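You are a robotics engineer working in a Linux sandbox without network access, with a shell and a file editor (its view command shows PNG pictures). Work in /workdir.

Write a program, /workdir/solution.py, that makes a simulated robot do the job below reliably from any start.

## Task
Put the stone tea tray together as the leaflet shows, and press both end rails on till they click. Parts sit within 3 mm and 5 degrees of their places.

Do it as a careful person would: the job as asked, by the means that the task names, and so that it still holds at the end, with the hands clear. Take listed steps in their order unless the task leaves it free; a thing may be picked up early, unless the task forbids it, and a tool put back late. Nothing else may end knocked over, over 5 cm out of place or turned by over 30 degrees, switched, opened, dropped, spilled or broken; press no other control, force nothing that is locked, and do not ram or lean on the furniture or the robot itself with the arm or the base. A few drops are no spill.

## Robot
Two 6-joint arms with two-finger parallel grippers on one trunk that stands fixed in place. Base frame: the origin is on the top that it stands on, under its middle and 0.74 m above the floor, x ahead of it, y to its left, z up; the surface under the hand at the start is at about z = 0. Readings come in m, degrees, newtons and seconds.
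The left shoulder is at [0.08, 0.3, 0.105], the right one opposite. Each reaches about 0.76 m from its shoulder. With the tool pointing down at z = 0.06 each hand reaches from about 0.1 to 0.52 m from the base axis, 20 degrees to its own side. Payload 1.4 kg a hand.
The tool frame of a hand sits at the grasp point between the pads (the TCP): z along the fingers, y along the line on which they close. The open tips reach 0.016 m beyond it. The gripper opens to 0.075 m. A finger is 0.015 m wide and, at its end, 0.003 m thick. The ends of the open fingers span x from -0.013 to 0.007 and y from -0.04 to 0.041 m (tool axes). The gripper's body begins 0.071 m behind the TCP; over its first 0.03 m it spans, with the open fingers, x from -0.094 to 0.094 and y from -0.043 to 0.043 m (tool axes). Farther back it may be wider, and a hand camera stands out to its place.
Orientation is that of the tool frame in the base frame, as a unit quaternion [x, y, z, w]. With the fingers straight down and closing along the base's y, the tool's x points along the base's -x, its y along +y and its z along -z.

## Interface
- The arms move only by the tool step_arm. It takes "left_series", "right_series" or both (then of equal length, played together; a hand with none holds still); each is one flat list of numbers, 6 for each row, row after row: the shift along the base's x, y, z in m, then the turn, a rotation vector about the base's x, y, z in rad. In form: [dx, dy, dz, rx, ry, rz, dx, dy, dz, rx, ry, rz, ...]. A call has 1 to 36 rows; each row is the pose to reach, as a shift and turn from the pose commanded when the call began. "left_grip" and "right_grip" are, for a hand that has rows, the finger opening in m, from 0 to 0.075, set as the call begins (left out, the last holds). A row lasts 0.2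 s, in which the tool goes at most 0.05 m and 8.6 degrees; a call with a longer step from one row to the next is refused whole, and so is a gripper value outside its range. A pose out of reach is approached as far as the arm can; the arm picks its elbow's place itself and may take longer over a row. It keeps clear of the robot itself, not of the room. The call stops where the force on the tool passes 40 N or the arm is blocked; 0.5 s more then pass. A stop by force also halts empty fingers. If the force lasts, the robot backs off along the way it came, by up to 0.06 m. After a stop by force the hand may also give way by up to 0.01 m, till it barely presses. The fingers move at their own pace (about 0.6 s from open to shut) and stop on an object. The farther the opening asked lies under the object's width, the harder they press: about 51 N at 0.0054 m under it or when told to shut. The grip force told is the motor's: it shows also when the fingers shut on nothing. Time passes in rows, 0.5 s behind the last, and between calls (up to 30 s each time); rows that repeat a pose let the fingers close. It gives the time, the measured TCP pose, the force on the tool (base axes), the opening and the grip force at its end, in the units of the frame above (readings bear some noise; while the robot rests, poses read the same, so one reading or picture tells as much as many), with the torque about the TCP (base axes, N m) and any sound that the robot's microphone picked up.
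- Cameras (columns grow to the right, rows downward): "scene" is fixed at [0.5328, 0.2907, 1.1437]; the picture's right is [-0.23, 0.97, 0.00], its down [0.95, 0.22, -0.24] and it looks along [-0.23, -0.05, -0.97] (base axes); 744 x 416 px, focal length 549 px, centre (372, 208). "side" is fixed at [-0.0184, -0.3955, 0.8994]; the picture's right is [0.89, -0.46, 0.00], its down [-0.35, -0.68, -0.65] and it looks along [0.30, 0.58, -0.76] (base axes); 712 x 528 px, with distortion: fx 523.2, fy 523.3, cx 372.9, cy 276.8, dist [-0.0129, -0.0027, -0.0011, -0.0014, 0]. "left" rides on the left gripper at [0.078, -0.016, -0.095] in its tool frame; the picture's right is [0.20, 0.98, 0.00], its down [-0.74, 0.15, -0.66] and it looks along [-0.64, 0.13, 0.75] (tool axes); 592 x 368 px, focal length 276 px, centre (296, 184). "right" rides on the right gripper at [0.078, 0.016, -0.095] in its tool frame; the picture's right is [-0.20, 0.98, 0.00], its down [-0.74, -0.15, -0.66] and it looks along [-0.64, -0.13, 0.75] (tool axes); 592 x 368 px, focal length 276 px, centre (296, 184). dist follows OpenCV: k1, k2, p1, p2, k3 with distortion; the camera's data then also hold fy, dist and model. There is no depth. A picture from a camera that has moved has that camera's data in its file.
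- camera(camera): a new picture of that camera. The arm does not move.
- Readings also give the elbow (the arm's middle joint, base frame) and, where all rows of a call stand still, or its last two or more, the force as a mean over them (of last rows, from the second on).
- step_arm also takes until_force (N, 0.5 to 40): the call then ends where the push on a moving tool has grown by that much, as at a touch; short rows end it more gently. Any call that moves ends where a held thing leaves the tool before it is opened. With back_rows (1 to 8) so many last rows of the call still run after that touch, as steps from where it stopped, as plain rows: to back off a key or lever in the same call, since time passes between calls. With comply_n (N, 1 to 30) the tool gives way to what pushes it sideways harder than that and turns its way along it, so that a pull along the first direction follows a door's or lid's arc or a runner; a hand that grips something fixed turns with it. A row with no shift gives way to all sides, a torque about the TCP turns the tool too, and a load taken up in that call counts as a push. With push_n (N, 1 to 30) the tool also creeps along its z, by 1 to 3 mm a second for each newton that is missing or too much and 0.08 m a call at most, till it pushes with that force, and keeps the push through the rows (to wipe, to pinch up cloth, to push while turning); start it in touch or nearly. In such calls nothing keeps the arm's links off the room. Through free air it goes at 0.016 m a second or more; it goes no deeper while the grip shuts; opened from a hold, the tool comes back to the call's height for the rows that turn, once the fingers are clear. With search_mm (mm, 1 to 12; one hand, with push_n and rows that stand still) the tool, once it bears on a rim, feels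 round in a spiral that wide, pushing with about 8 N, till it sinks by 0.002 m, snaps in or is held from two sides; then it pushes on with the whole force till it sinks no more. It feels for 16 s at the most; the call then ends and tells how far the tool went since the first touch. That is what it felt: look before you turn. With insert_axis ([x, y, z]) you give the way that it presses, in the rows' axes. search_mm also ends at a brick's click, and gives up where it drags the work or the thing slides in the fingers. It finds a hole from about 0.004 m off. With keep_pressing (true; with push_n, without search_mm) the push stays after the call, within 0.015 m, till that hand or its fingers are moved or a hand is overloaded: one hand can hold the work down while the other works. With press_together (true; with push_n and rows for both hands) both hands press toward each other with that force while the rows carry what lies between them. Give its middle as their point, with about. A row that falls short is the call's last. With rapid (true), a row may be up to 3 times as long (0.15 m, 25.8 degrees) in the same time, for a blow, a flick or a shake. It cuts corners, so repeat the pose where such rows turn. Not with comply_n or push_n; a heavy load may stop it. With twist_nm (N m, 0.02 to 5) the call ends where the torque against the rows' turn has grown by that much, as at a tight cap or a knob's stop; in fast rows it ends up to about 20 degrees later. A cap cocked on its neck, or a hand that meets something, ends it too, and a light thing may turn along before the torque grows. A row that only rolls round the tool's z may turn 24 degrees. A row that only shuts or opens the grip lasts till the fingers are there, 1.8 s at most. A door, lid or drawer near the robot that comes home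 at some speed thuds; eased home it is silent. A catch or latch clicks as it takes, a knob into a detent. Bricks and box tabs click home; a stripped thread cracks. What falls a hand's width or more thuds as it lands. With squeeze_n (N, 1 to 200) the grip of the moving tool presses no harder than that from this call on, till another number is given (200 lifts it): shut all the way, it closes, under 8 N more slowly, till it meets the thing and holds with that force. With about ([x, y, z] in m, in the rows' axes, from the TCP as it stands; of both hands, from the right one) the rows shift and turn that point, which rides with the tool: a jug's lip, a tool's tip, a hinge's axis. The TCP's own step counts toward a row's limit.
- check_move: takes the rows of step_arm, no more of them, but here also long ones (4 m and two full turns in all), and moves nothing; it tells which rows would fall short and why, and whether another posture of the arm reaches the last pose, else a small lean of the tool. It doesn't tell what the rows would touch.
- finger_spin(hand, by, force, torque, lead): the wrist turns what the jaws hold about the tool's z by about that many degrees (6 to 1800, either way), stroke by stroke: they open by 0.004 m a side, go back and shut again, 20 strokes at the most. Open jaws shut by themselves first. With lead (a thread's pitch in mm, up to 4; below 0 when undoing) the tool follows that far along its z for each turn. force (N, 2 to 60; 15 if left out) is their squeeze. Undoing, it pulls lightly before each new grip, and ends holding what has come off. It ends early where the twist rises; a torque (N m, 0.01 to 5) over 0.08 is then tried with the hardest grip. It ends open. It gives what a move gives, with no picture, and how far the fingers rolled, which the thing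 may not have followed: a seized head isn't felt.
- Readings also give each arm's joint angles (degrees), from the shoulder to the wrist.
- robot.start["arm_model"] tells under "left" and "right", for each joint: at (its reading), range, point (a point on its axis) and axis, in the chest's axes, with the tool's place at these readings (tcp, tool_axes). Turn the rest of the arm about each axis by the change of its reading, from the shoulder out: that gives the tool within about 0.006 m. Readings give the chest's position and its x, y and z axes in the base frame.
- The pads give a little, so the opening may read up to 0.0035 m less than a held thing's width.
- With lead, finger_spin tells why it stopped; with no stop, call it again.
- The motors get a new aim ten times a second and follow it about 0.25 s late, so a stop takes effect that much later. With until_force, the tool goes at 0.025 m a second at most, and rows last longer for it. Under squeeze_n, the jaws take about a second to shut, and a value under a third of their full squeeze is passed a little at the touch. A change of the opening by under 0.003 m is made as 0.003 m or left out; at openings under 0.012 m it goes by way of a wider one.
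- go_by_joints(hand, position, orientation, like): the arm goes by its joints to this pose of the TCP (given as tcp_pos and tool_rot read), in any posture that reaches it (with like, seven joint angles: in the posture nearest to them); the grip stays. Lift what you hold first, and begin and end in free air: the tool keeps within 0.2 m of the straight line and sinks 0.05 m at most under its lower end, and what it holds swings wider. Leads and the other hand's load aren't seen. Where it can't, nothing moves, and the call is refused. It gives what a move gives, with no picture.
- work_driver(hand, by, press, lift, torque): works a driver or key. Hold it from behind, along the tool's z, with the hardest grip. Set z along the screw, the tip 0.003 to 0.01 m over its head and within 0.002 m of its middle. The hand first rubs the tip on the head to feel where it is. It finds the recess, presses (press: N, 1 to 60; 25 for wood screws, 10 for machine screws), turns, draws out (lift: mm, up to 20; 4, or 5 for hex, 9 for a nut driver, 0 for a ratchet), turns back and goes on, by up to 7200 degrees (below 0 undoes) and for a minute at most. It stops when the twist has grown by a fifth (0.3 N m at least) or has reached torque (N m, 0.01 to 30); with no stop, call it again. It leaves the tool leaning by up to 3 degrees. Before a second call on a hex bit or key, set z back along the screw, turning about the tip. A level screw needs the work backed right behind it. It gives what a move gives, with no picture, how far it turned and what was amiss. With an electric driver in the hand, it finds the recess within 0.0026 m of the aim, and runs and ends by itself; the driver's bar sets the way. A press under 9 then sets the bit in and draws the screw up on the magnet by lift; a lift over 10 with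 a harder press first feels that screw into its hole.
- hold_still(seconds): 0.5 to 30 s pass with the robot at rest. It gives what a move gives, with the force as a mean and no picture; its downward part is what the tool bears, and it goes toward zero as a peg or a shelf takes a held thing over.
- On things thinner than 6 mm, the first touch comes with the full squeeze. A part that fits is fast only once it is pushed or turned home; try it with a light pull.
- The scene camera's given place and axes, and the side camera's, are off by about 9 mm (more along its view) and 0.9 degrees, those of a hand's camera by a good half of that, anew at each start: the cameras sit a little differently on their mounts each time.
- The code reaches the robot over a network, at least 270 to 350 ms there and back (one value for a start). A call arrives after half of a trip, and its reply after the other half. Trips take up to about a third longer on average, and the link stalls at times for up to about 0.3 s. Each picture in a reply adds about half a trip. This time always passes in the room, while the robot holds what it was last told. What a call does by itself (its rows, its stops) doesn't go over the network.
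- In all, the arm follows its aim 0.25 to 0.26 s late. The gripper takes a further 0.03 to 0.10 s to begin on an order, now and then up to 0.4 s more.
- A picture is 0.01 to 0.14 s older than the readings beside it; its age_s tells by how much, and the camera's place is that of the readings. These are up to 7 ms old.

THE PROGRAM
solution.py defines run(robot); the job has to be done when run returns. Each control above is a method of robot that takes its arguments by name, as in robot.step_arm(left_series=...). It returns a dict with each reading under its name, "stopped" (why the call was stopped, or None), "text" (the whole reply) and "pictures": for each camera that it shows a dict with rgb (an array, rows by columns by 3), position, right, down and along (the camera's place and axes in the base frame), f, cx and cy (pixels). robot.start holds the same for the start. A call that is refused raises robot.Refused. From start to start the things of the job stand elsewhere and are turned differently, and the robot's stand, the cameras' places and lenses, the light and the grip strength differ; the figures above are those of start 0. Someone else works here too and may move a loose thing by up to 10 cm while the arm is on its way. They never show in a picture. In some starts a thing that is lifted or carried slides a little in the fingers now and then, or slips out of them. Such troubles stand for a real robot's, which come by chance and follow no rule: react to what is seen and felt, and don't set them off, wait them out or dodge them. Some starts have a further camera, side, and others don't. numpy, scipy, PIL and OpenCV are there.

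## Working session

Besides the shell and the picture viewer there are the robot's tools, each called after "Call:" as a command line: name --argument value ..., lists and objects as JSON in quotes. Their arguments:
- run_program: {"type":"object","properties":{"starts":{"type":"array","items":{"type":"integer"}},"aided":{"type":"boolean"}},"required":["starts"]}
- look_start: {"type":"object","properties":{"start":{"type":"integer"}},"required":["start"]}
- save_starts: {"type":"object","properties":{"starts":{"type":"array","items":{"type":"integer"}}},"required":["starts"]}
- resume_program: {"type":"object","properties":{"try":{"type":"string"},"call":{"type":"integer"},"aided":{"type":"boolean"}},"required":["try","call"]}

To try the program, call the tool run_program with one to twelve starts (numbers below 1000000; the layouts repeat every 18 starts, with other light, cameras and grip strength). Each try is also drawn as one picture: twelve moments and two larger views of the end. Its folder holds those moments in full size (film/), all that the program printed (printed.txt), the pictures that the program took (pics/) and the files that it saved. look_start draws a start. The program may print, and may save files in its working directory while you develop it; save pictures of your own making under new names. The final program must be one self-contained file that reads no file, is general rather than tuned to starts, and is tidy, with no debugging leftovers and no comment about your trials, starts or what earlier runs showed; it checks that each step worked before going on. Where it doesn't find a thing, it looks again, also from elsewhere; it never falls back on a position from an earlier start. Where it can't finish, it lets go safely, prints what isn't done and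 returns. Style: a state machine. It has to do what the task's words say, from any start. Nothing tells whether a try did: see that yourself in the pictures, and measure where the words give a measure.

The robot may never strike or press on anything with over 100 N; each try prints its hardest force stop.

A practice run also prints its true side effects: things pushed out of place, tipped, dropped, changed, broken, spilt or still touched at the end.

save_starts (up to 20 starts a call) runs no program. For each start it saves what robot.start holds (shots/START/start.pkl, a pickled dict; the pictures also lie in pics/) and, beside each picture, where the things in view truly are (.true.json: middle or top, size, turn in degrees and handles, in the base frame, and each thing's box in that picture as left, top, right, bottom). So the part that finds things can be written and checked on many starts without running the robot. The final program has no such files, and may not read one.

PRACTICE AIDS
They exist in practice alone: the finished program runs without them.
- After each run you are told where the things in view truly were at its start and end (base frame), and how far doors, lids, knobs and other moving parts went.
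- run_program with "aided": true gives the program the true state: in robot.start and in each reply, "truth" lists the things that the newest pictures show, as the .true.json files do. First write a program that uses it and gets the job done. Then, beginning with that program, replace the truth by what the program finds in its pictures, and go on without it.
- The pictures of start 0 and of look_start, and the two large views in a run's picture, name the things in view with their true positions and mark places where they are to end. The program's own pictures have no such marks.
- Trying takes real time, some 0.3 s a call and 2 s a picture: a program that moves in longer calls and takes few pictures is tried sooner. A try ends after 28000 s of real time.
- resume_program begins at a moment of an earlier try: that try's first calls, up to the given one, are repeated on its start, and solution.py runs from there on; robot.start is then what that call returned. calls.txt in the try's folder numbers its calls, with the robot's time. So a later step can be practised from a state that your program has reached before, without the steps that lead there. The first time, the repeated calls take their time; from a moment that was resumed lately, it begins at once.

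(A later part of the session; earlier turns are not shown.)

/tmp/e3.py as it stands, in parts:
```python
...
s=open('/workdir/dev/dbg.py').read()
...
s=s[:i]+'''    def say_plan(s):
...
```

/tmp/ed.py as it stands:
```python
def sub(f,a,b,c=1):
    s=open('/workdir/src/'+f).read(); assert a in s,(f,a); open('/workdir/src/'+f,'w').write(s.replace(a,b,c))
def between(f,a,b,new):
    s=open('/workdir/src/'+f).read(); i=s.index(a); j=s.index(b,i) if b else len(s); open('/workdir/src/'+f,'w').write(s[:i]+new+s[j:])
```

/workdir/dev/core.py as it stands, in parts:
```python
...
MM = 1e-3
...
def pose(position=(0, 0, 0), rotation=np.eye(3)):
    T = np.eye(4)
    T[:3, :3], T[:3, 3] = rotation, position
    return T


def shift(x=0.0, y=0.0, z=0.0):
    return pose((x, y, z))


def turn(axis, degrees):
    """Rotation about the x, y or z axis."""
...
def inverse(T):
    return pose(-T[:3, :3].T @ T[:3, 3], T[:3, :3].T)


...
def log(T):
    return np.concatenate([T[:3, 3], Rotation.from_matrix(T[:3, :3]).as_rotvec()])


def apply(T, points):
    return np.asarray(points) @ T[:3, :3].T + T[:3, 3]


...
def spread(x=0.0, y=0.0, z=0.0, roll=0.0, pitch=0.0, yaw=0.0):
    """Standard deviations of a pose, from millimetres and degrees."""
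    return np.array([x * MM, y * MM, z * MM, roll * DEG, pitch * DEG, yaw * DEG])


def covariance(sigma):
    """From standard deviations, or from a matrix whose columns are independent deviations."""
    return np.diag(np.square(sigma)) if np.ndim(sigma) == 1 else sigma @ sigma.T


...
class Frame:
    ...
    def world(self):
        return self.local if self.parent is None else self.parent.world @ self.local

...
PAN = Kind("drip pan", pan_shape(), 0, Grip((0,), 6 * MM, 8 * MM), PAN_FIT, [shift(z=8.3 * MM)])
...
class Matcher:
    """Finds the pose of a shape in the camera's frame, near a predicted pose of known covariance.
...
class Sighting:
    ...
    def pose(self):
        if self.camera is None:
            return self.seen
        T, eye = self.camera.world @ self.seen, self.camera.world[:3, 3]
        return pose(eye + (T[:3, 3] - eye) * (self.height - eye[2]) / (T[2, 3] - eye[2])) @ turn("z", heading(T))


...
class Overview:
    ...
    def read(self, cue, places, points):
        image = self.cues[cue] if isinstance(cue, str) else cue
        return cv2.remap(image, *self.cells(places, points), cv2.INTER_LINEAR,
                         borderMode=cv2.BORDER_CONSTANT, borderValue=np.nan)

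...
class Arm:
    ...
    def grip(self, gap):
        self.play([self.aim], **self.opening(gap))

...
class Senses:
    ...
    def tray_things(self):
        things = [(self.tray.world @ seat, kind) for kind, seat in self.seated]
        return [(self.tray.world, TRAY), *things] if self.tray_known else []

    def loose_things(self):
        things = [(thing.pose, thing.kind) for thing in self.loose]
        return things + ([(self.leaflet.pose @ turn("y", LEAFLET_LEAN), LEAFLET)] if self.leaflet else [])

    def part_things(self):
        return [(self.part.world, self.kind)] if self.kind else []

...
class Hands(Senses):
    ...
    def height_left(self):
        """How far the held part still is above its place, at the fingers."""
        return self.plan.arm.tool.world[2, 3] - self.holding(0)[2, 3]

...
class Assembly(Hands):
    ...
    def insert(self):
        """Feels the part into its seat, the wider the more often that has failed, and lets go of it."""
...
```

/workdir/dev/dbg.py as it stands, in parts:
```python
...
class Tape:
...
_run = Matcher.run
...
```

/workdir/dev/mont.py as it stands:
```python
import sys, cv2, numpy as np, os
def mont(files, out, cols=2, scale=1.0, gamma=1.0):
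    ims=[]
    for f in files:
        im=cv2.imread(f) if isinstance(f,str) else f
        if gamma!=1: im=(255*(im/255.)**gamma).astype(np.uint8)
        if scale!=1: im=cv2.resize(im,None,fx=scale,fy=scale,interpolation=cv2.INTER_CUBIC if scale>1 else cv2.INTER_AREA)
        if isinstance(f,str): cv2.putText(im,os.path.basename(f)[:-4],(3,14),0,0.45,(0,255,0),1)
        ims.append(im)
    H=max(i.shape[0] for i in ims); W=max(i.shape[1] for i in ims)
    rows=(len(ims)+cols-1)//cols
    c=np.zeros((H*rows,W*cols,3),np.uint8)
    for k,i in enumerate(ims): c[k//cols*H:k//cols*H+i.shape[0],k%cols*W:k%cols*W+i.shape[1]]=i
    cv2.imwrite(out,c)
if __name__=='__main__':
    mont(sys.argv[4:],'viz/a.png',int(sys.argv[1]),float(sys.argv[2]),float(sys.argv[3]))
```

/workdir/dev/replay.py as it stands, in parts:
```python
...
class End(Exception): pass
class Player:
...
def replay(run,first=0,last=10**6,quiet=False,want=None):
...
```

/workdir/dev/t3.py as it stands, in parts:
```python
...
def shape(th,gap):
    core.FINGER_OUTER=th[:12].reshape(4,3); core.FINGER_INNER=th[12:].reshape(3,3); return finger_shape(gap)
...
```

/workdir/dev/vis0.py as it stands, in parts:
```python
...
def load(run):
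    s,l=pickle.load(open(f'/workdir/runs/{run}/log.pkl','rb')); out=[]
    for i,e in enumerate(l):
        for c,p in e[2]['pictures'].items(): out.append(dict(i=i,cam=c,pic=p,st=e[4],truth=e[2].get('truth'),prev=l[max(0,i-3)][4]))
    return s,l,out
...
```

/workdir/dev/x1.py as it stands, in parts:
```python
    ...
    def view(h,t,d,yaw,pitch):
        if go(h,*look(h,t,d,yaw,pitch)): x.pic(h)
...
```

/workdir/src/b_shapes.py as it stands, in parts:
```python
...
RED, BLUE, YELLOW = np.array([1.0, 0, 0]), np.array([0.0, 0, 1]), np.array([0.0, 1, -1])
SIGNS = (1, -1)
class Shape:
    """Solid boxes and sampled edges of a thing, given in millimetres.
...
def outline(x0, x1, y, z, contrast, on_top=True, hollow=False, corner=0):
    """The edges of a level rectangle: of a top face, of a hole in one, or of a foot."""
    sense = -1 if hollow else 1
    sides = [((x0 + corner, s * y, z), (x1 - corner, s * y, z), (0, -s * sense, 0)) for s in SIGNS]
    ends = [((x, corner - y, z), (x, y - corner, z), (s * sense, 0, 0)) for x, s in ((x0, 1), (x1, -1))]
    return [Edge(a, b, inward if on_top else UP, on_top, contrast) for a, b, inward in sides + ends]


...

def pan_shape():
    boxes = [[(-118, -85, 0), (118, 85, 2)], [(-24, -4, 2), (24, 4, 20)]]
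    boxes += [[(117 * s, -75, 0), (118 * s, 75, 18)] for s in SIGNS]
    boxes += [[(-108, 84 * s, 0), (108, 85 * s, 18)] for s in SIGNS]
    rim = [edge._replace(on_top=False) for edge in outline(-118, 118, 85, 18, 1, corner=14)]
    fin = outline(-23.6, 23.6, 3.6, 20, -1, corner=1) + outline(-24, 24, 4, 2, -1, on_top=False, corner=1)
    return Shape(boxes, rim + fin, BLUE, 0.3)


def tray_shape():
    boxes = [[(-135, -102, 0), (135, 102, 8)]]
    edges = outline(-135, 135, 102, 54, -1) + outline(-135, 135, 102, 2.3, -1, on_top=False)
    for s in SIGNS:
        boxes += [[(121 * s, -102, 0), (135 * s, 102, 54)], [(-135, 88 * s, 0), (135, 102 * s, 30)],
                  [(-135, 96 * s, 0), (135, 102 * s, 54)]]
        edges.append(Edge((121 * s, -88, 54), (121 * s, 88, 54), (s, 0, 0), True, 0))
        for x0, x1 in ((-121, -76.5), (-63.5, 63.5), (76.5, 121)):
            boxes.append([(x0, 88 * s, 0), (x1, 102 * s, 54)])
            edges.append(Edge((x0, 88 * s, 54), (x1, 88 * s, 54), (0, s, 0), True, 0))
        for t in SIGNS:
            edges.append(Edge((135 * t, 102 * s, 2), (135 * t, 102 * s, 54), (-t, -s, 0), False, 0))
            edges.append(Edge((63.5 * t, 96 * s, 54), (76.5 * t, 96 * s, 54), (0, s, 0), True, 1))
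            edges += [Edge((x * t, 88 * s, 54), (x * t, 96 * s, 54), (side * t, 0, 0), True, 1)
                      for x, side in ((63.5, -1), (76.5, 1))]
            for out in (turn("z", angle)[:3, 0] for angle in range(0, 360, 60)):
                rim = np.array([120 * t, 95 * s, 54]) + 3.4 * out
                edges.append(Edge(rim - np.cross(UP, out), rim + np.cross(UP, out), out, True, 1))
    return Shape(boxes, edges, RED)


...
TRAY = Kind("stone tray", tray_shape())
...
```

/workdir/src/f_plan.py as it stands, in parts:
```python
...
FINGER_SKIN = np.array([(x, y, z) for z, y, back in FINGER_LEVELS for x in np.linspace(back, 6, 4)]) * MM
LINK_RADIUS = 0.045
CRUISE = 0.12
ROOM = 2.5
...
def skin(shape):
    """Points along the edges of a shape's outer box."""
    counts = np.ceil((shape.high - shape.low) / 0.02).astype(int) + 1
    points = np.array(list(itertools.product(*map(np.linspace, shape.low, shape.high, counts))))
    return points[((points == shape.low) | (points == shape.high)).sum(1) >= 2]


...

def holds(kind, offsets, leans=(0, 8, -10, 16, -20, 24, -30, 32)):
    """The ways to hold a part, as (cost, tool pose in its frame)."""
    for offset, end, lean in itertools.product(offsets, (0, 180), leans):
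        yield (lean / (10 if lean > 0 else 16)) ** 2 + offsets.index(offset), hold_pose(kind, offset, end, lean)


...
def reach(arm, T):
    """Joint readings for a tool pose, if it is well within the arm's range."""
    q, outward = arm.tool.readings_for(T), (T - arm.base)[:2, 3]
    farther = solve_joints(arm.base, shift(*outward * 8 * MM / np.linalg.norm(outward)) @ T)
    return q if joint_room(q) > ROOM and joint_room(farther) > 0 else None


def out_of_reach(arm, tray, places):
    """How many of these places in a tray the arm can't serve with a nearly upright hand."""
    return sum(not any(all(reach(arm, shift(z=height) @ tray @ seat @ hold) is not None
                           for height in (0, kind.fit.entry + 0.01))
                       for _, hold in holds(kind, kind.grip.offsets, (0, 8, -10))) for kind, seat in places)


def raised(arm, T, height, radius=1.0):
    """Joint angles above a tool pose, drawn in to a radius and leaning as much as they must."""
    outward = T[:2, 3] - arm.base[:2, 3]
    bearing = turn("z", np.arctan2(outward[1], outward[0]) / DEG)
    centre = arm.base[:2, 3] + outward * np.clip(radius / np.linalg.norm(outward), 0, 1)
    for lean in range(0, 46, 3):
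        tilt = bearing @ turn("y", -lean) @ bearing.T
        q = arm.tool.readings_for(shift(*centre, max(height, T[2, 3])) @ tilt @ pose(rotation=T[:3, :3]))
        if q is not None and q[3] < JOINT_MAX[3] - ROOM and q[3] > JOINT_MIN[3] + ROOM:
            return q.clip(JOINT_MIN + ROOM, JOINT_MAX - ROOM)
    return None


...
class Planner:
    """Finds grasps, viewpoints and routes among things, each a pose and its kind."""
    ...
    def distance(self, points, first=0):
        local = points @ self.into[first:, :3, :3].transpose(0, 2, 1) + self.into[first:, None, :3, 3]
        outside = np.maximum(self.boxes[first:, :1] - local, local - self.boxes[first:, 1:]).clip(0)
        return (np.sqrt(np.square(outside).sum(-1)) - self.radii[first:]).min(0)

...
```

```bash
cd /workdir; dev/show 026_start4 14 115 190; echo; dev/show 026_start6 14 75 190
```

```text
15 52     stone tray OK q0.92/0.9/172 [0.3 0.8 0.7 0.1 0.1 0. ] true-est [-4.7  1.2  1.  -0.4]
17 60     stone tray OK q0.85/0.9/250 [ 1.5  0.8  1.2 -0.1  0.1  0. ] true-est [-3.9  1.9  1.   0.1]
19 67     stone tray OK q0.91/0.9/264 [ 1.1  0.4  1.3  0.1 -0.2 -0. ] true-est [-3.8  3.   1.   0.2]
21 73     stone tray OK q0.85/0.8/283 [-0.6 -0.5  0.  -0.1  0.2 -0.1] true-est [-3.3  3.2  1.   0.3]
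23 79     stone tray OK q0.86/0.8/249 [ 1.5 -0.8  2.4 -0.2 -0.3  0. ] true-est [-3.   4.1  1.   0.4]
23 79 CHOOSE
23 79 CALIBRATE
28 104     stone tray OK q0.88/0.9/177 [-5.4 16.5  9.7  1.4 -1.   1.5] true-est [-1.2  3.4  1.   0.5]
30 108     stone tray OK q0.87/0.8/279 [-1.8  1.6  1.5 -0.  -0.1  0.1] true-est [-1.6  3.   1.   0.4]
32 114     stone tray OK q0.86/0.9/292 [ 0.4  1.2  0.1  0.2 -0.1 -0.1] true-est [-1.5  3.1  1.   0.4]
34 118     stone tray OK q0.85/0.9/249 [-0.2  0.7  0.9  0.1 -0.1  0.1] true-est [-1.4  3.3  1.   0.4]
36 121     stone tray OK q0.88/0.9/308 [-0.3 -0.2 -0.1 -0.   0.   0. ] true-est [-1.4  3.4  1.   0.4]
38 126     stone tray OK q0.78/0.8/234 [-1.8  0.5 -1.  -0.1  0.   0.2] true-est [-1.3  3.1  1.   0.4]
40 130     stone tray OK q0.90/0.9/274 [ 0.9  0.7 -0.1  0.1 -0.1  0. ] true-est [-1.2  3.2  1.   0.4]
40 130 CHOOSE
40 130 EXAMINE
45 152     drip pan OK q0.94/0.9/79 [-2.3 -0.2  1.3  0.2 -0.1  1.2] true-est [-0.8  4.  -0.3  0.7]
45 152    recognise 0 0.93 0.93
45 152 PLAN_MOVE
45 152 DRAW_TRAY
48 162     stone tray OK q0.93/0.9/165 [-0.7  0.2 -0.6  0.   0.2  0. ] true-est [-1.3  3.4  1.3  0.4]
49 165       glide [ -1.1   0.3 -27.5] miss [-1.   1.  -0.6] dq [-0.2  1.1  5.1 -6.2  0.1 -0.1] err [ 0.1  -0.11  0.3  -0.05 -0.14 -0.02]
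50 165     stone tray OK q0.90/0.9/98 [-0.2  0.1 -0.1  0.   0.   0. ] true-est [-1.3  3.4  1.3  0.4]
52 168       insist left [-36.   21.1   0.2] lead [-0.3 -1.1  1.2  0.3 -0.   0.2] q [-40.   8. 112.  62.   1. -62.] [4.3, -2.8, 1.5] 0.0139
53 170       insist left [-35.   20.    0.4] lead [-0.7 -1.   1.   2.9 -0.   0.7] q [-40.   6. 115.  60.   1. -62.] [6.6, -1.9, 0.1] 0.0144
54 171       insist left [-34.5  19.7   0.5] lead [-1.  -1.7  1.6  5.7 -0.5  1.1] q [-40.   5. 116.  59.   1. -62.] [9.6, -1.6, 0.2] 0.0146
55 173       insist left [-31.7  18.7   0.4] lead [-1.  -1.5  1.2 10.2 -1.6  1.2] q [-40.   3. 118.  57.   2. -61.] [12.3, -2.0, -3.1] 0.0152
56 174       insist left [-22.6  15.7   0.3] lead [-1.1 -1.7  1.5 13.2 -1.8  1.3] q [-41.   1. 119.  58.   1. -61.] [12.0, -3.3, -4.6] 0.015
57 176       insist left [-7.7  9.9 -0.2] lead [-0.9 -1.4  1.6 14.5 -1.1  0.9] q [-41.  -0. 121.  59.   0. -60.] [13.4, -3.3, -4.5] 0.0146
58 177       insist left [-0.5  5.5 -0.5] lead [-0.5 -1.   1.4 14.7 -0.5  0.7] q [-41.  -1. 121.  61.  -0. -60.] [11.5, -4.0, -5.9] 0.014
59 178       insist left [ 0.9  4.3 -0.7] lead [-0.4 -0.7  1.4 14.9  0.1  0.6] q [-41.  -1. 121.  62.  -0. -60.] [10.3, -5.5, -4.7] 0.0139
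60 180       insist left [ 0.7  4.  -0.8] lead [-0.2 -0.4  1.4 15.2  0.6  0.5] q [-41.  -1. 121.  62.  -0. -60.] [9.2, -5.3, -4.5] 0.0139
61 181       insist left [ 0.3  3.4 -0.9] lead [-0.1 -0.1  1.3 15.5  1.1  0.4] q [-41.  -1. 121.  62.  -0. -60.] [8.6, -6.2, -5.0] 0.0139
64 187       glide [-0.  0. 30.] miss [-1.1  0.8 -0.1] dq [ 0.1 -1.5 -5.5  7.  -0.  -0.1] err [ 0.1  -0.46  0.42 -0.15 -0.16  0.05]
64 187 TAKE_STOCK
67 200     stone tray OK q0.94/1.0/389 [-0.4  1.4 -0.2 -0.  -0.3  0.2] true-est [-0.3  3.7  1.   0.4]
67 200    survey leaflet drip(387,341,3|129) pale(397,-66,175|117) pale(391,-455,151|117) bear(396,463,3|117) pale(450,-363,1|117) pale(400,-154,175|117) bear(327,533,18|116) pale(390,-202,0
67 200 CHOOSE
67 200 EXAMINE
69 210     drip pan OK q0.80/0.9/100 [ 1.3  0.5  0.5  0.1 -0.1 -0.2] true-est [-1.8  3.2 -0.1  0.5]
69 210    recognise 0 0.83 0.83 0.83 0.77
69 210 PLAN_MOVE
69 210 DRAW_TRAY
71 217     stone tray OK q0.87/0.8/110 q0.88/0.8/110 q0.88/0.8/110 [-0.2 -0.5 -0.2 -0.1  0.2 -0.1] true-est [-0.1  3.6  1.1  0.4]
72 220       glide [ -0.2  -0.3 -26.2] miss [-0.4  1.7  0.2] dq [-0.1  1.4  4.6 -5.9 -0.  -0.2] err [ 0.15 -0.18  0.21  0.13  0.03 -0.  ]
73 220     stone tray OK q0.83/0.7/101 q0.83/0.7/100 q0.83/0.7/100 [ 0.1  0.2 -0.1 -0.1  0.   0.1] true-est [-0.1  3.7  1.2  0.4]
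75 223       insist left [-21.7   0.7   0.2] lead [-1.  -0.8  0.8  0.2 -0.2  1. ] q [-49.   6. 115.  62.   1. -52.] [5.5, -2.1, 1.6] 0.0139
76 224       insist left [-20.   -0.3   0.2] lead [-1.8 -0.8  0.7  1.8 -1.8  1.7] q [-50.   4. 116.  61.   2. -51.] [9.9, 1.4, -0.6] 0.0144
77 226       insist left [-18.8  -0.6   0.5] lead [-2.3 -1.   0.4  4.4 -5.3  2.1] q [-52.   3. 118.  59.   5. -50.] [12.2, 2.5, 0.1] 0.015
78 227       insist left [-14.6   0.6   0.2] lead [-2.3 -1.1  0.4  5.9 -7.6  2. ] q [-52.   3. 118.  60.   4. -49.] [11.5, 3.5, -2.5] 0.015
79 229       insist left [-8.2  1.1  0.2] lead [-2.3 -1.1  0.3  6.8 -8.5  1.8] q [-52.   3. 118.  61.   3. -49.] [12.0, 2.3, -2.7] 0.0146
80 230       insist left [-3.4  1.8  0.2] lead [-2.2 -1.1  0.4  7.2 -8.6  1.6] q [-52.   3. 118.  61.   1. -49.] [12.5, 2.6, -2.7] 0.0142
83 236       glide [-0.  0. 30.] miss [ 0.9 -0.3 -0.3] dq [ 0.1 -1.5 -5.4  6.9 -0.  -0.1] err [ 0.16  0.    0.01 -0.2  -0.08 -0.14]
83 236 TAKE_STOCK
86 249     stone tray OK q0.95/1.0/389 [-0.7  1.4 -0.4 -0.1 -0.2  0.3] true-est [-0.4  3.9  1.3  1. ]
86 249    survey leaflet drip(387,341,3|129) pale(392,-455,151|118) bear(391,463,3|117) pale(447,-362,1|117) pale(399,-66,175|116) pale(398,-154,175|116) bear(327,533,19|116) pale(392,-201,0
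86 249 CHOOSE
86 249 EXAMINE
88 258     drip pan OK q0.80/0.9/99 [ 0.7  0.6  0.3  0.  -0.1 -0.3] true-est [-1.4  3.1 -0.1  0.5]
88 258    recognise 0 0.84 0.84 0.84 0.73
88 258 PLAN_MOVE
88 258 APPROACH
88 258    plan drip pan left cost 0.0  lean 0 off 0 roll 0 at [388. 342.   0.]
90 262     drip pan OK q0.89/1.0/72 [-0.4  0.4 -0.2 -0.   0.   0. ] true-est [-1.   3.  -0.   0.5]
91 265       glide [ -2.2   0.4 -27.4] miss [-0.5 -0.6  0.7] dq [ 0.1  1.4  4.4 -5.4 -0.  -0.1] err [ 0.16  0.07 -0.2   0.4   0.01 -0.05]
92 265     drip pan OK q0.88/1.0/68 [-0.2 -0.8 -0.2 -0.   0.  -0.1] true-est [-1.   3.5 -0.   0.6]
92 265 GRASP
94 269       glide [-0. -0. 25.] miss [-0.8 -0.3 -5. ] dq [-0.  -1.4 -3.7  5.2 -0.   0. ] err [-0.03  0.53  0.32 -0.41 -0.02  0.  ]
94 269 ALIGN
96 274     drip pan OK q0.87/1.0/47 [-0.1  0.   0.1 -0.  -0.   0. ] true-est [1.1 2.5 0.4 0. ]
96 274     stone tray FAIL none none none [ 0.  0.  0. -0.  0. -0.] true-est [-0.3  4.   1.3  1. ]
97 274     stone tray OK q0.92/1.0/120 [ 0.  -0.1  0.1 -0.   0.  -0. ] true-est [-0.3  4.1  1.2  1. ]
98 277       glide [-0.9 -2.5 -7.4] miss [ 1.3  0.5 -3.6] dq [-0.2 -0.2  1.9 -2.1 -0.4  0.2] err [ 0.15  0.16  0.56 -0.79  0.   -0.14]
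99 277     drip pan OK q0.89/1.0/47 [ 0.  0. -0.  0. -0. -0.] true-est [ 1.7  2.8 -0.5  0. ]
99 277     stone tray OK q0.92/-/23 [-0.   0.5 -0.9  0.1  0.1  0.1] true-est [-0.3  4.1  1.9  1. ]
100 279       glide [-1.1 -0.2  2.7] miss [ 0.6 -0.2 -2.6] dq [-0.1 -0.  -0.6  0.8  0.1  0.2] err [ 0.    0.06  0.49 -0.66  0.03  0.01]
101 279     drip pan OK q0.90/1.0/47 [ 0.  0.  0.  0. -0.  0.] true-est [ 1.2  3.5 -0.8  1. ]
101 279     stone tray FAIL none none none [ 0.  0. -0. -0.  0.  0.] true-est [-0.3  4.1  1.9  1. ]
101 279 INSERT
102 282       stroke (37, 37, 0) h 32.0 
103 286       glide [  0.2  -0.7 -35.9] miss [1.3 0.4 4.6] dq [-0.   1.3  6.3 -7.9 -0.1  0.4] err [ 0.13 -0.17 -0.81  0.87 -0.   -0.2 ]
103 286    height 0.6 force [0.3, 0.1, 2.3]
103 286 CENTRE
104 286     drip pan OK q0.98/1.0/47 [-0.  0.  0. -0.  0. -0.] true-est [ 1.4  4.  -0.1  0.1]
104 286     stone tray OK q0.94/-/41 [-0.2 -0.1  0.3 -0.1  0.1 -0.1] true-est [-0.2  4.2  1.7  1. ]
104 286    off [1.5 0.5 0.4] ends z [0.1 0.7]
105 288       glide [-1.4 -0.5  8.6] miss [-0.4  1.2 -5.2] dq [-0.1 -0.5 -1.2  1.8 -0.1  0.2] err [-0.08  0.39  0.58 -0.63  0.16 -0.08]
106 291       glide [ 0.4 -1.2 -5.8] miss [1.1 0.5 2.6] dq [-0.1  0.1  1.1 -1.6 -0.1  0.1] err [ 0.22 -0.04 -0.49  0.51  0.06  0.01]
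107 291     drip pan OK q0.98/1.0/47 [-0. -0.  0. -0. -0. -0.] true-est [ 0.8  3.8 -0.3  0.9]
107 291     stone tray OK q0.95/-/41 [ 0.  -0.3  0.2 -0.  -0.  -0. ] true-est [-0.2  4.2  1.6  1. ]
107 291    off [1.1 0.8 0.5] ends z [0.3 0.6]
108 293       glide [-1.7 -1.2  8.5] miss [ 0.7  1.7 -5.2] dq [-0.2 -0.6 -1.1  1.7 -0.1  0.1] err [ 0.13  0.49  0.44 -0.61  0.16 -0.02]
109 296       glide [-0.7 -1.7 -5.8] miss [1.4 0.3 2.2] dq [-0.2  0.   1.2 -1.6 -0.1  0. ] err [ 0.02 -0.06 -0.43  0.34  0.14 -0.04]
110 296     drip pan OK q0.98/1.0/47 [-0.  0.  0. -0.  0. -0.] true-est [1.1 3.6 0.1 1. ]
110 296     stone tray OK q0.96/-/42 [-0.1 -0.  -0.2 -0.   0.  -0. ] true-est [-0.2  4.2  1.7  1. ]
110 296    off [ 0.9 -0.1  0.4] ends z [-0.   0.8]
113 301       glide [-0.  0. 30.] miss [-0.2 -0.2  0. ] dq [ 0.  -1.2 -5.   6.2  0.  -0. ] err [-0.06  0.06 -0.2   0.18  0.03  0.02]
113 301 INSPECT
115 304     stone tray OK q0.94/0.9/139 [-0.4  0.2 -0.  -0.1  0.1  0.1] true-est [-0.1  4.3  1.6  1. ]
115 304     drip pan OK q0.94/1.0/80 [ 0.6 -0.1  0.6  0.3 -0.2  0. ] true-est [ 1.5  3.7 -0.2  1. ]
115 304    off [ 0.6 -0.2  0.5] ends z [0.2 0.7]
115 304 CHOOSE

14 50     stone tray FAIL q0.06/0.1/237 [ 0.  0.  0.  0. -0. -0.] true-est [-49.9  27.2   1.   -1.5]
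16 56     stone tray FAIL q0.29/0.3/217 [-0. -0.  0. -0. -0. -0.] true-est [-49.9  27.2   1.   -1.5]
18 63     stone tray FAIL q0.24/0.1/225 [ 0.  0. -0.  0. -0.  0.] true-est [-49.9  27.1   1.   -1.5]
20 69     stone tray FAIL q0.16/0.2/267 [ 0.  0. -0. -0. -0. -0.] true-est [-49.9  27.1   1.   -1.5]
22 74     stone tray FAIL q0.11/0.1/234 [-0.  0.  0. -0. -0. -0.] true-est [-50.   27.1   1.   -1.5]
24 78     stone tray FAIL q0.12/0.1/287 [ 0.  0. -0.  0.  0.  0.] true-est [-50.   27.1   1.   -1.5]
26 85     stone tray FAIL q0.11/0.2/276 [ 0.  0. -0. -0. -0.  0.] true-est [-50.   27.1   1.   -1.5]
28 89     stone tray FAIL q0.08/0.1/221 [0. 0. 0. 0. 0. 0.] true-est [-50.   27.1   1.   -1.5]
30 95     stone tray FAIL q0.21/0.3/334 [ 0.  0. -0.  0. -0.  0.] true-est [-50.   27.    1.   -1.5]
32 100     stone tray FAIL q0.18/0.2/227 [-0.  0. -0. -0.  0.  0.] true-est [-50.   27.    1.   -1.5]
32 100 SETBACK the right hand's camera doesn't find the tray
32 100 RECOVER
32 100 TAKE_STOCK
35 111     stone tray OK q0.11/0.1/346 q0.22/0.1/346 q0.90/0.9/346 [-44.7  28.6  -0.3  -0.   -0.1  -1.5] true-est [-4.2 -1.9  1.   0. ]
35 111    survey leaflet drip(400,36,-1|129) pale(470,-711,154|118) pale(388,-498,0|118) pale(348,-622,0|117) pale(425,-583,2|117) bear(511,267,10|117) pale(359,-399,31|115) bear(342,195,3|1
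35 111 CHOOSE
35 111 CALIBRATE
38 123     stone tray OK q0.88/0.9/253 [-0.1  0.7  0.4  0.1 -0.   0.1] true-est [-4.1 -1.   1.   0.1]
40 130     stone tray OK q0.94/0.9/238 [-1.1  0.8 -0.   0.2  0.2  0.2] true-est [-4.9 -0.2  1.   0.1]
43 141     stone tray OK q0.91/0.9/233 [ 0.1 -0.3 -0.  -0.   0.  -0.2] true-est [-5.2 -0.7  1.   0. ]
45 150     stone tray OK q0.88/0.9/341 [ 0.   0.9 -0.2  0.2  0.  -0. ] true-est [-4.8 -0.5  1.   0. ]
47 157     stone tray OK q0.86/0.9/263 [ 0.1 -0.1  0.  -0.1 -0.1  0. ] true-est [-4.8 -0.2  1.   0.1]
49 162     stone tray OK q0.89/0.9/288 [-0.2 -0.4  0.3 -0.   0.1  0. ] true-est [-4.5  0.1  1.   0. ]
51 167     stone tray OK q0.90/0.9/274 [-0.8 -1.  -0.3 -0.1  0.2 -0.1] true-est [-4.5  0.3  1.   0. ]
51 167 CHOOSE
51 167 CALIBRATE
56 191     stone tray OK q0.86/0.9/185 [ -5.   15.7 -11.7   2.5   0.9  -0.7] true-est [-6.   0.8  1.   0.1]
58 195     stone tray OK q0.93/1.0/310 [-1.3 -0.2 -0.2 -0.1  0.1 -0. ] true-est [-6.   0.1  1.   0.2]
60 200     stone tray OK q0.82/0.9/230 [-2.3 -0.9 -0.5 -0.   0.2 -0.1] true-est [-6.1  1.   1.   0.2]
62 204     stone tray OK q0.89/0.9/233 [ 1.4  0.7 -0.5  0.1  0.   0.2] true-est [-6.1  1.1  1.   0.2]
64 209     stone tray OK q0.88/0.9/219 [-1.2 -0.5  0.6 -0.   0.1 -0.1] true-est [-6.2  1.2  1.   0.2]
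66 213     stone tray OK q0.89/0.9/291 [ 0.5 -0.2 -0.1  0.  -0.   0. ] true-est [-6.1  1.1  1.   0.2]
68 217     stone tray OK q0.88/0.9/239 [-1.3 -0.6 -0.4  0.   0.  -0.2] true-est [-6.1  1.2  1.   0.1]
68 217 CHOOSE
68 217 EXAMINE
73 240     drip pan OK q0.83/0.9/111 [-0.8  1.3  0.2  0.  -0.2 -0.5] true-est [-6.3  1.   0.1 -0.1]
73 240    recognise 0 0.84 0.84 0.83 0.63
73 240 PLAN_MOVE
73 240 APPROACH
73 240    plan drip pan right cost 1.4  lean 8 off 2 roll 0 at [401.  35.  -0.]
75 246     drip pan OK q0.86/0.9/83 [-1.2  0.6  0.5  0.  -0.1  0.1] true-est [-5.4  1.2  0.1 -0.1]
```

```bash
cd /workdir; dev/show 026_start6 76 115 170 | grep -v glide; python3 dev/replay.py 026_start6 77,92,101
```

```text
77 249     drip pan OK q0.86/0.9/83 [-0.3 -0.   0.  -0.  -0.1  0. ] true-est [-5.1  1.3  0.1 -0.1]
79 252     drip pan OK q0.82/1.0/71 [-0.3 -0.3 -0.6 -0.1  0.   0. ] true-est [-5.   1.3  0.1 -0.1]
81 254     drip pan OK q0.80/1.0/77 [ 0.  -0.   0.1 -0.  -0.   0. ] true-est [-4.9  1.3  0.1 -0.1]
81 254 GRASP
83 259 ALIGN
85 263     drip pan OK q0.78/1.0/55 [-0.  -0.1  0.2  0.1 -0.2 -0. ] true-est [-2.7  1.2  3.4  0.1] TILT 2
85 263     stone tray FAIL none none none [-0.  0.  0. -0.  0.  0.] true-est [-5.3  1.5  1.   0.2]
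86 263     stone tray OK q0.91/1.0/90 [ 0.1  0.1  0.  -0.  -0.  -0. ] true-est [-5.2  0.5  1.   0.1]
88 266     drip pan OK q0.82/1.0/55 [ 0.  0.  0.  0. -0. -0.] true-est [-2.9  0.2  2.   0.1] TILT 1
88 266     stone tray OK q0.85/-/8 [-0.  -0.1 -0.  -0.   0.  -0. ] true-est [-5.2  0.6  1.   0.1]
90 269     drip pan OK q0.81/1.0/55 [-0.  0. -0.  0. -0. -0.] true-est [-3.1  0.4  1.6  0.1] TILT 1
90 269     stone tray FAIL none none none [ 0. -0. -0.  0.  0.  0.] true-est [-5.2  0.6  1.   0.1]
92 271     drip pan OK q0.79/0.8/55 [ 0.  0. -0.  0.  0. -0.] true-est [-2.8  0.1  2.2  0.1] TILT 1
92 271     stone tray OK q0.86/-/9 [ 0.   0.2  0.1  0.  -0.   0. ] true-est [-5.2  0.5  1.   0.1]
93 274 INSERT
94 277       stroke (37, 37, 0) h 33.4 
95 280    height 0.4 force [0.4, 0.4, 1.2]
95 280 CENTRE
96 280     drip pan OK q0.98/1.0/55 [-0.  -0.   0.   0.1 -0.1 -0. ] true-est [-2.8  0.5 -0.8  0.1]
96 280     stone tray OK q0.95/1.0/91 [-0.2  0.4 -0.2  0.   0.1  0. ] true-est [-5.2  0.5  1.   0.1]
96 280    off [ 0.8 -0.4  0.7] ends z [0.  1.3]
99 286 INSPECT
101 290     stone tray OK q0.96/1.0/227 [-0.6  0.6 -0.2  0.   0.   0.1] true-est [-5.   0.4  1.   0.1]
101 290     drip pan OK q0.88/0.7/80 [ 1.9 -0.4  0.5  0.7 -0.1 -0. ] true-est [-3.9  0.6 -0.7  0.1]
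101 290    off [ 1.9 -0.3  0.5] ends z [0.2 0.8]
101 290 TAKE_STOCK
Setback: the right hand's camera doesn't find the tray.
```

View /workdir/viz/a.png

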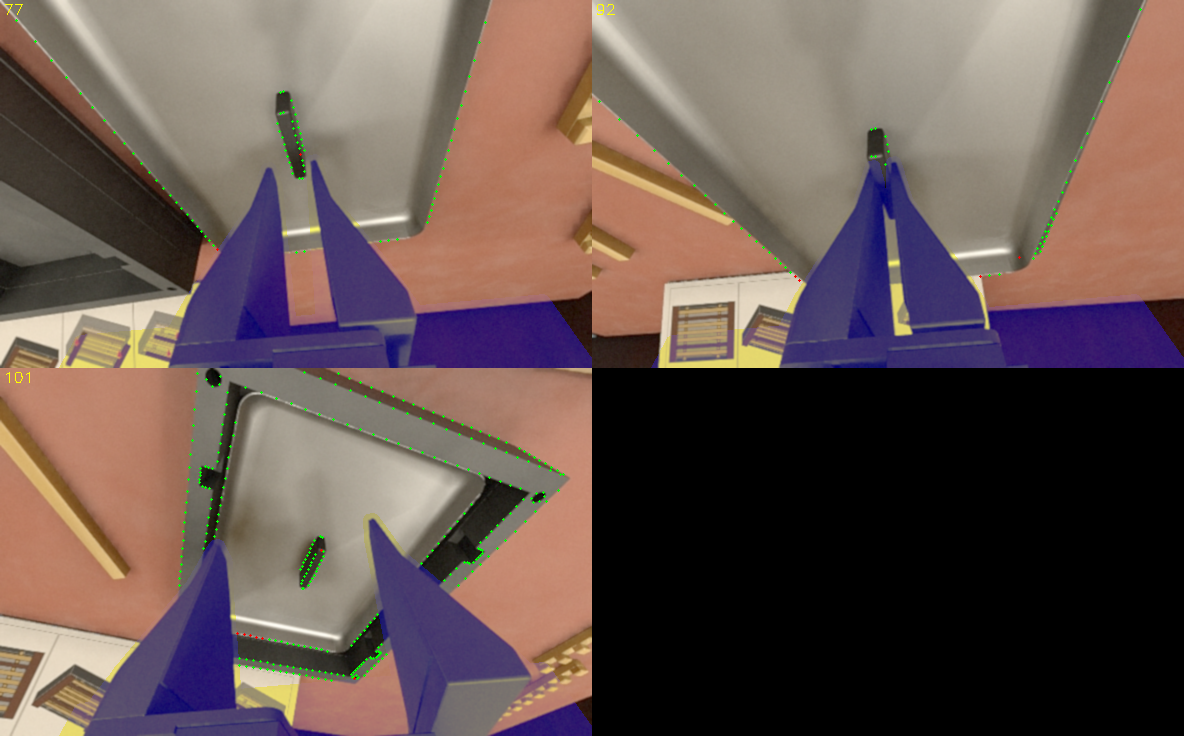

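```bash
cd /workdir; ls runs | grep -E "^0(19|20)" | tr '\n' ' '; cat > /tmp/panfit.py <<'EOF'
import sys,pickle
run=sys.argv[1]; sys.argv=['x',run]
src=open('/workdir/dev/replay.py').read().split("if __name__=='__main__':\n    want")[0]
exec(src)
rows=[]
class S(Logged):
    def see_tray(s,view,*a,**k):
        m=super().see_tray(view,*a,**k)
        held=s.kind is PAN and s.holder is not None
        if m and view.camera.parent is not None and m.count>30 and (len(s.seated) in (1,2,3) or s.kind is PAN and s.part.parent is s.tray or held and s.height_left()<0.002):
            tr={t['name']:t for t in s.robot.truth}
            tt=[t for n,t in tr.items() if 'stone' in n]; tp=[t for n,t in tr.items() if 'pan' in n]
            if tt and tp:
                d=(inverse(s.tray.world)[:3,:3]@(np.array(tp[0]['centre'])-tt[0]['centre']))
                loc=shift(d[0],d[1],8.3*MM); T=inverse(view.camera.world)@s.tray.world@loc
                bl=[(inverse(view.camera.world)@A,k.shape.boxes) for A,k in s.tray_things()+([(s.part.world,s.kind)] if s.kind else []) if k is not PAN] if 'part_things' not in dir(s) else [e for e in s.tray_things()+s.part_things() if e[1] is not PAN]
                M=Matcher(view,PAN.shape,T,covariance(spread(1.5,1,0.5,.3,.3,.7)),bl,False); r=_run(M)
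                if r and r.quality>.6:
                    ch,px,n,found,miss,ag,J=M.detail
                    total=miss+J@log(inverse(T)@r.pose)
                    rows.append(dict(run=run,n=s.robot.n,held=held,d=d,pts=PAN.shape.points[ch],edge=PAN.shape.edge[ch],J=J,r=total,w=ag,eye=inverse(T)[:3,3]))
        if len(s.seated)>3: raise End()
        return m
t=Tape(Player(run,10**6),False); t.say=lambda *a:0
try: S(t).run()
except End: pass
pickle.dump(rows,open(f'/tmp/pan_{run}.pkl','wb')); print(run,len(rows))
EOF
ls runs | grep -E "^0(20|26)" | xargs -P2 -n1 python3 /tmp/panfit.py 2>&1 | grep -v Setback
```

```text
019_start0 019_start11 019_start17 019_start3 019_start7 019_start9 020_start0 020_start1 020_start3 020_start4 020_start5 020_start6 020_start7 020_start8 Traceback (most recent call last):
  File "/tmp/panfit.py", line 24, in <module>
    t=Tape(Player(run,10**6),False); t.say=lambda *a:0
           ~~~~~~^^^^^^^^^^^
  File "<string>", line 16, in __init__
  File "<string>", line 7, in tape
FileNotFoundError: [Errno 2] No such file or directory: '/workdir/runs/<function run at 0x7f1a98309da0>/tape.pkl'
Traceback (most recent call last):
  File "/tmp/panfit.py", line 24, in <module>
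    t=Tape(Player(run,10**6),False); t.say=lambda *a:0
           ~~~~~~^^^^^^^^^^^
  File "<string>", line 16, in __init__
  File "<string>", line 7, in tape
FileNotFoundError: [Errno 2] No such file or directory: '/workdir/runs/<function run at 0x7f178d545da0>/tape.pkl'
Traceback (most recent call last):
  File "/tmp/panfit.py", line 24, in <module>
    t=Tape(Player(run,10**6),False); t.say=lambda *a:0
           ~~~~~~^^^^^^^^^^^
  File "<string>", line 16, in __init__
  File "<string>", line 7, in tape
FileNotFoundError: [Errno 2] No such file or directory: '/workdir/runs/<function run at 0x7fd460b45da0>/tape.pkl'
Traceback (most recent call last):
  File "/tmp/panfit.py", line 24, in <module>
    t=Tape(Player(run,10**6),False); t.say=lambda *a:0
           ~~~~~~^^^^^^^^^^^
  File "<string>", line 16, in __init__
  File "<string>", line 7, in tape
FileNotFoundError: [Errno 2] No such file or directory: '/workdir/runs/<function run at 0x7fb9d3b05da0>/tape.pkl'
Traceback (most recent call last):
  File "/tmp/panfit.py", line 24, in <module>
    t=Tape(Player(run,10**6),False); t.say=lambda *a:0
           ~~~~~~^^^^^^^^^^^
  File "<string>", line 16, in __init__
  File "<string>", line 7, in tape
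FileNotFoundError: [Errno 2] No such file or directory: '/workdir/runs/<function run at 0x7fbbf5249da0>/tape.pkl'
Traceback (most recent call last):
  File "/tmp/panfit.py", line 24, in <module>
    t=Tape(Player(run,10**6),False); t.say=lambda *a:0
           ~~~~~~^^^^^^^^^^^
  File "<string>", line 16, in __init__
  File "<string>", line 7, in tape
FileNotFoundError: [Errno 2] No such file or directory: '/workdir/runs/<function run at 0x7fa219109da0>/tape.pkl'
Traceback (most recent call last):
  File "/tmp/panfit.py", line 24, in <module>
    t=Tape(Player(run,10**6),False); t.say=lambda *a:0
           ~~~~~~^^^^^^^^^^^
  File "<string>", line 16, in __init__
  File "<string>", line 7, in tape
FileNotFoundError: [Errno 2] No such file or directory: '/workdir/runs/<function run at 0x7f35cbf09da0>/tape.pkl'
Traceback (most recent call last):
  File "/tmp/panfit.py", line 24, in <module>
    t=Tape(Player(run,10**6),False); t.say=lambda *a:0
           ~~~~~~^^^^^^^^^^^
  File "<string>", line 16, in __init__
  File "<string>", line 7, in tape
FileNotFoundError: [Errno 2] No such file or directory: '/workdir/runs/<function run at 0x7f320d535da0>/tape.pkl'
Traceback (most recent call last):
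  File "/tmp/panfit.py", line 24, in <module>
    t=Tape(Player(run,10**6),False); t.say=lambda *a:0
           ~~~~~~^^^^^^^^^^^
  File "<string>", line 16, in __init__
  File "<string>", line 7, in tape
FileNotFoundError: [Errno 2] No such file or directory: '/workdir/runs/<function run at 0x7f2af44216c0>/tape.pkl'
Traceback (most recent call last):
  File "/tmp/panfit.py", line 24, in <module>
    t=Tape(Player(run,10**6),False); t.say=lambda *a:0
           ~~~~~~^^^^^^^^^^^
  File "<string>", line 16, in __init__
  File "<string>", line 7, in tape
FileNotFoundError: [Errno 2] No such file or directory: '/workdir/runs/<function run at 0x7f55db9216c0>/tape.pkl'
```

```bash
cd /workdir; sed -i 's/^run=sys.argv\[1\]; sys.argv=\[.x.,run\]/RUN=sys.argv[1]/; s/run=run,/run=RUN,/; s/Player(run,/Player(RUN,/; s/pan_{run}/pan_{RUN}/; s/print(run,/print(RUN,/' /tmp/panfit.py; ls runs | grep -E "^0(20|26)" | xargs -P2 -n1 python3 /tmp/panfit.py 2>&1 | grep -v Setback | tail -12
cat > /tmp/pf2.py <<'EOF'
import pickle,glob,numpy as np
np.set_printoptions(precision=2,suppress=True,linewidth=200)
V=[v for f in sorted(glob.glob('/tmp/pan_0*.pkl')) for v in pickle.load(open(f,'rb'))]
runs=sorted({v['run'] for v in V}); R=len(runs)
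names='rimx rimy rimz finx finy finz footx footy footz'.split()
A=[];b=[]
for v in V:
    m=v['w']>.3; J=v['J'][m]*1e-3; p=v['pts'][m]; e=v['edge'][m]; g=e//4; end=(e%4)>=2
    M=np.zeros((len(J),9+3*R))
    for k in range(3):
        M[:,3*k]=(g==k)*end*J[:,0]*np.sign(p[:,0]); M[:,3*k+1]=(g==k)*~end*J[:,1]*np.sign(p[:,1]); M[:,3*k+2]=(g==k)*J[:,2]
    i=9+3*runs.index(v['run']); M[:,i]=J[:,0]; M[:,i+1]=J[:,1]; M[:,i+2]=J[:,5]*17.45
    w=1/np.sqrt(.3+.15*np.bincount(e)[e])
    A.append(M*w[:,None]); b.append(v['r'][m]*w); v['M']=M; v['m']=m
P=np.diag([.5]*9+[2.5,2.5,.5]*R); A=np.vstack(A+[P]); b=np.concatenate(b+[np.zeros(len(P))])
x=np.linalg.lstsq(A,b,rcond=None)[0]; sd=np.sqrt(np.diag(np.linalg.inv(A.T@A)))
for n,a,s in zip(names,x,sd): print(n,round(a,2),round(s,2))
for i,r in enumerate(runs): print(r,x[9+3*i:12+3*i],[v['d'][:2]*1e3 for v in V if v['run']==r][-1],sum(v['run']==r for v in V))
for e in range(12):
    r=np.concatenate([(v['r'][v['m']]-v['M']@x)[v['edge'][v['m']]==e] for v in V]); print(e,len(r),r.mean().round(2) if len(r) else '',r.std().round(2) if len(r) else '',end=' | ')
EOF
python3 /tmp/pf2.py
```

```text
020_start1 17
020_start0 13
020_start4 15
020_start3 18
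020_start5 13
020_start6 18
020_start8 14
020_start7 4
026_start6 2
026_start4 4
rimx 0.27 0.04
rimy 0.04 0.04
rimz 0.74 0.04
finx 0.48 0.03
finy -0.33 0.02
finz -1.11 0.04
footx 0.57 0.05
footy -0.22 0.04
footz -0.57 0.11
020_start0 [-0.3   0.22 -0.09] [-1.89  1.16] 13
020_start1 [ 0.33 -0.13 -0.06] [-2.01  0.93] 17
020_start3 [0.38 0.15 0.01] [-1.05  0.92] 18
020_start4 [-0.06  0.32 -0.03] [-0.85 -1.16] 15
020_start5 [ 0.41 -0.05  0.05] [-1.99  1.  ] 13
020_start6 [-0.46  0.34 -0.03] [ 3.01 -0.22] 18
020_start7 [ 0.01 -0.39  0.19] [-2.34  2.75] 4
020_start8 [ 0.17  0.21 -0.23] [-1.97  0.24] 14
026_start4 [-0.24  0.58  0.01] [ 2.12 -0.69] 4
026_start6 [-0.53 -0.16  0.09] [ 3.01 -0.16] 2
0 1051 0.07 0.66 | 1 1364 0.19 0.65 | 2 774 -0.14 0.57 | 3 810 0.0 0.4 | 4 737 -0.26 0.6 | 5 706 -0.26 0.69 | 6 176 -0.01 0.58 | 7 204 -0.06 0.82 | 8 505 0.06 0.44 | 9 298 -0.05 0.44 | 10 96 0.12 0.44 | 11 134 -0.04 0.88 | 
```

```bash
cd /workdir; cat > /tmp/e4.py <<'EOF'
exec(open('/tmp/ed.py').read())
between('b_shapes.py','def pan_shape','def tray_shape','''def pan_shape():
    boxes = [[(-118, -85, 0), (118, 85, 1.5)], [(-24.1, -3.3, 1.5), (24.1, 3.3, 18.9)]]
    boxes += [[(117 * s, -75, 0), (118.3 * s, 75, 18.7)] for s in SIGNS]
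    boxes += [[(-108, 84 * s, 0), (108, 85 * s, 18.7)] for s in SIGNS]
    rim = [edge._replace(on_top=False) for edge in outline(-118.3, 118.3, 85, 18.7, 1, corner=14)]
    fin = outline(-24.1, 24.1, 3.3, 18.9, -1, corner=1) + outline(-24.5, 24.5, 3.8, 1.5, -1, on_top=False, corner=1)
    return Shape(boxes, rim + fin, BLUE, 0.3)


''')
between('f_plan.py','def out_of_reach','def raised','''def lean_needed(arm, tray, places):
    """How far the hand has to lean for the most awkward of these places in a tray."""
    def serves(kind, seat, lean):
        return any(all(reach(arm, shift(z=height) @ tray @ seat @ hold) is not None for height in (0, kind.fit.entry + 0.01))
                   for _, hold in holds(kind, kind.grip.offsets, [lean]))
    return max(next((abs(lean) for lean in LEANS if serves(*place, lean)), 90) for place in places)


''')
sub('f_plan.py','def holds(kind, offsets, leans=(0, 8, -10, 16, -20, 24, -30, 32)):','def holds(kind, offsets, leans=LEANS):')
sub('f_plan.py','LINK_RADIUS = 0.045\n','LEANS = (0, 8, -10, 16, -20, 24, -30, 32)\nLINK_RADIUS = 0.045\n')
EOF
python3 /tmp/e4.py; dev/build.sh; cat > /tmp/t1.py <<'EOF'
import sys,os; os.environ['NEW']='1'; sys.path.insert(0,'/workdir/dev')
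from replay import *
class S(Logged):
    def plan_move(s): raise End()
t=Tape(Player('026_start4',10**6),False); t.say=lambda *a:0; A=S(t)
try: A.run()
except End: pass
arm=A.fitter; tray=A.tray.world; P=Planner(A.loose_things()+A.part_things())
inward=(arm.base-tray)[:3,3]*(1,1,0)
print(lean_needed(arm,tray,A.todo))
for angle in (30,0,-15,-30,-45,-60):
    step=apply(turn('z',angle),inward)/np.linalg.norm(inward)
    print(angle,[(lean_needed(arm,pose(step*l)@tray,A.todo),int(P.distance(apply(pose(step*l+(0,0,.013))@tray,skin(TRAY.shape)),1).min()*1e3)) for l in (.015,.025,.035,.04,.045,.05,.06)])
for yaw in (-20,-10,10,20): print(yaw,[lean_needed(arm,pose(inward/np.linalg.norm(inward)*l)@tray@turn('z',yaw),A.todo) for l in (0,.015,.025,.035,.045)])
EOF
python3 /tmp/t1.py
```

```text
90
30 [(30, 17), (30, 7), (20, 0), (20, 0), (20, 0), (20, 0), (10, 0)]
0 [(30, 19), (30, 9), (20, 0), (20, 0), (20, 0), (20, 0), (10, 0)]
-15 [(30, 19), (30, 11), (30, 5), (20, 1), (20, 0), (20, 0), (20, 0)]
-30 [(90, 22), (30, 15), (30, 8), (30, 3), (30, 0), (20, 0), (20, 0)]
-45 [(90, 20), (90, 11), (30, 3), (30, 0), (30, 0), (30, 0), (30, 0)]
-60 [(90, 20), (90, 10), (90, 0), (90, 0), (90, 0), (90, 1), (90, 0)]
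-20 [90, 90, 90, 90, 90]
-10 [90, 90, 90, 90, 30]
10 [20, 20, 10, 10, 0]
20 [16, 10, 8, 8, 0]
```

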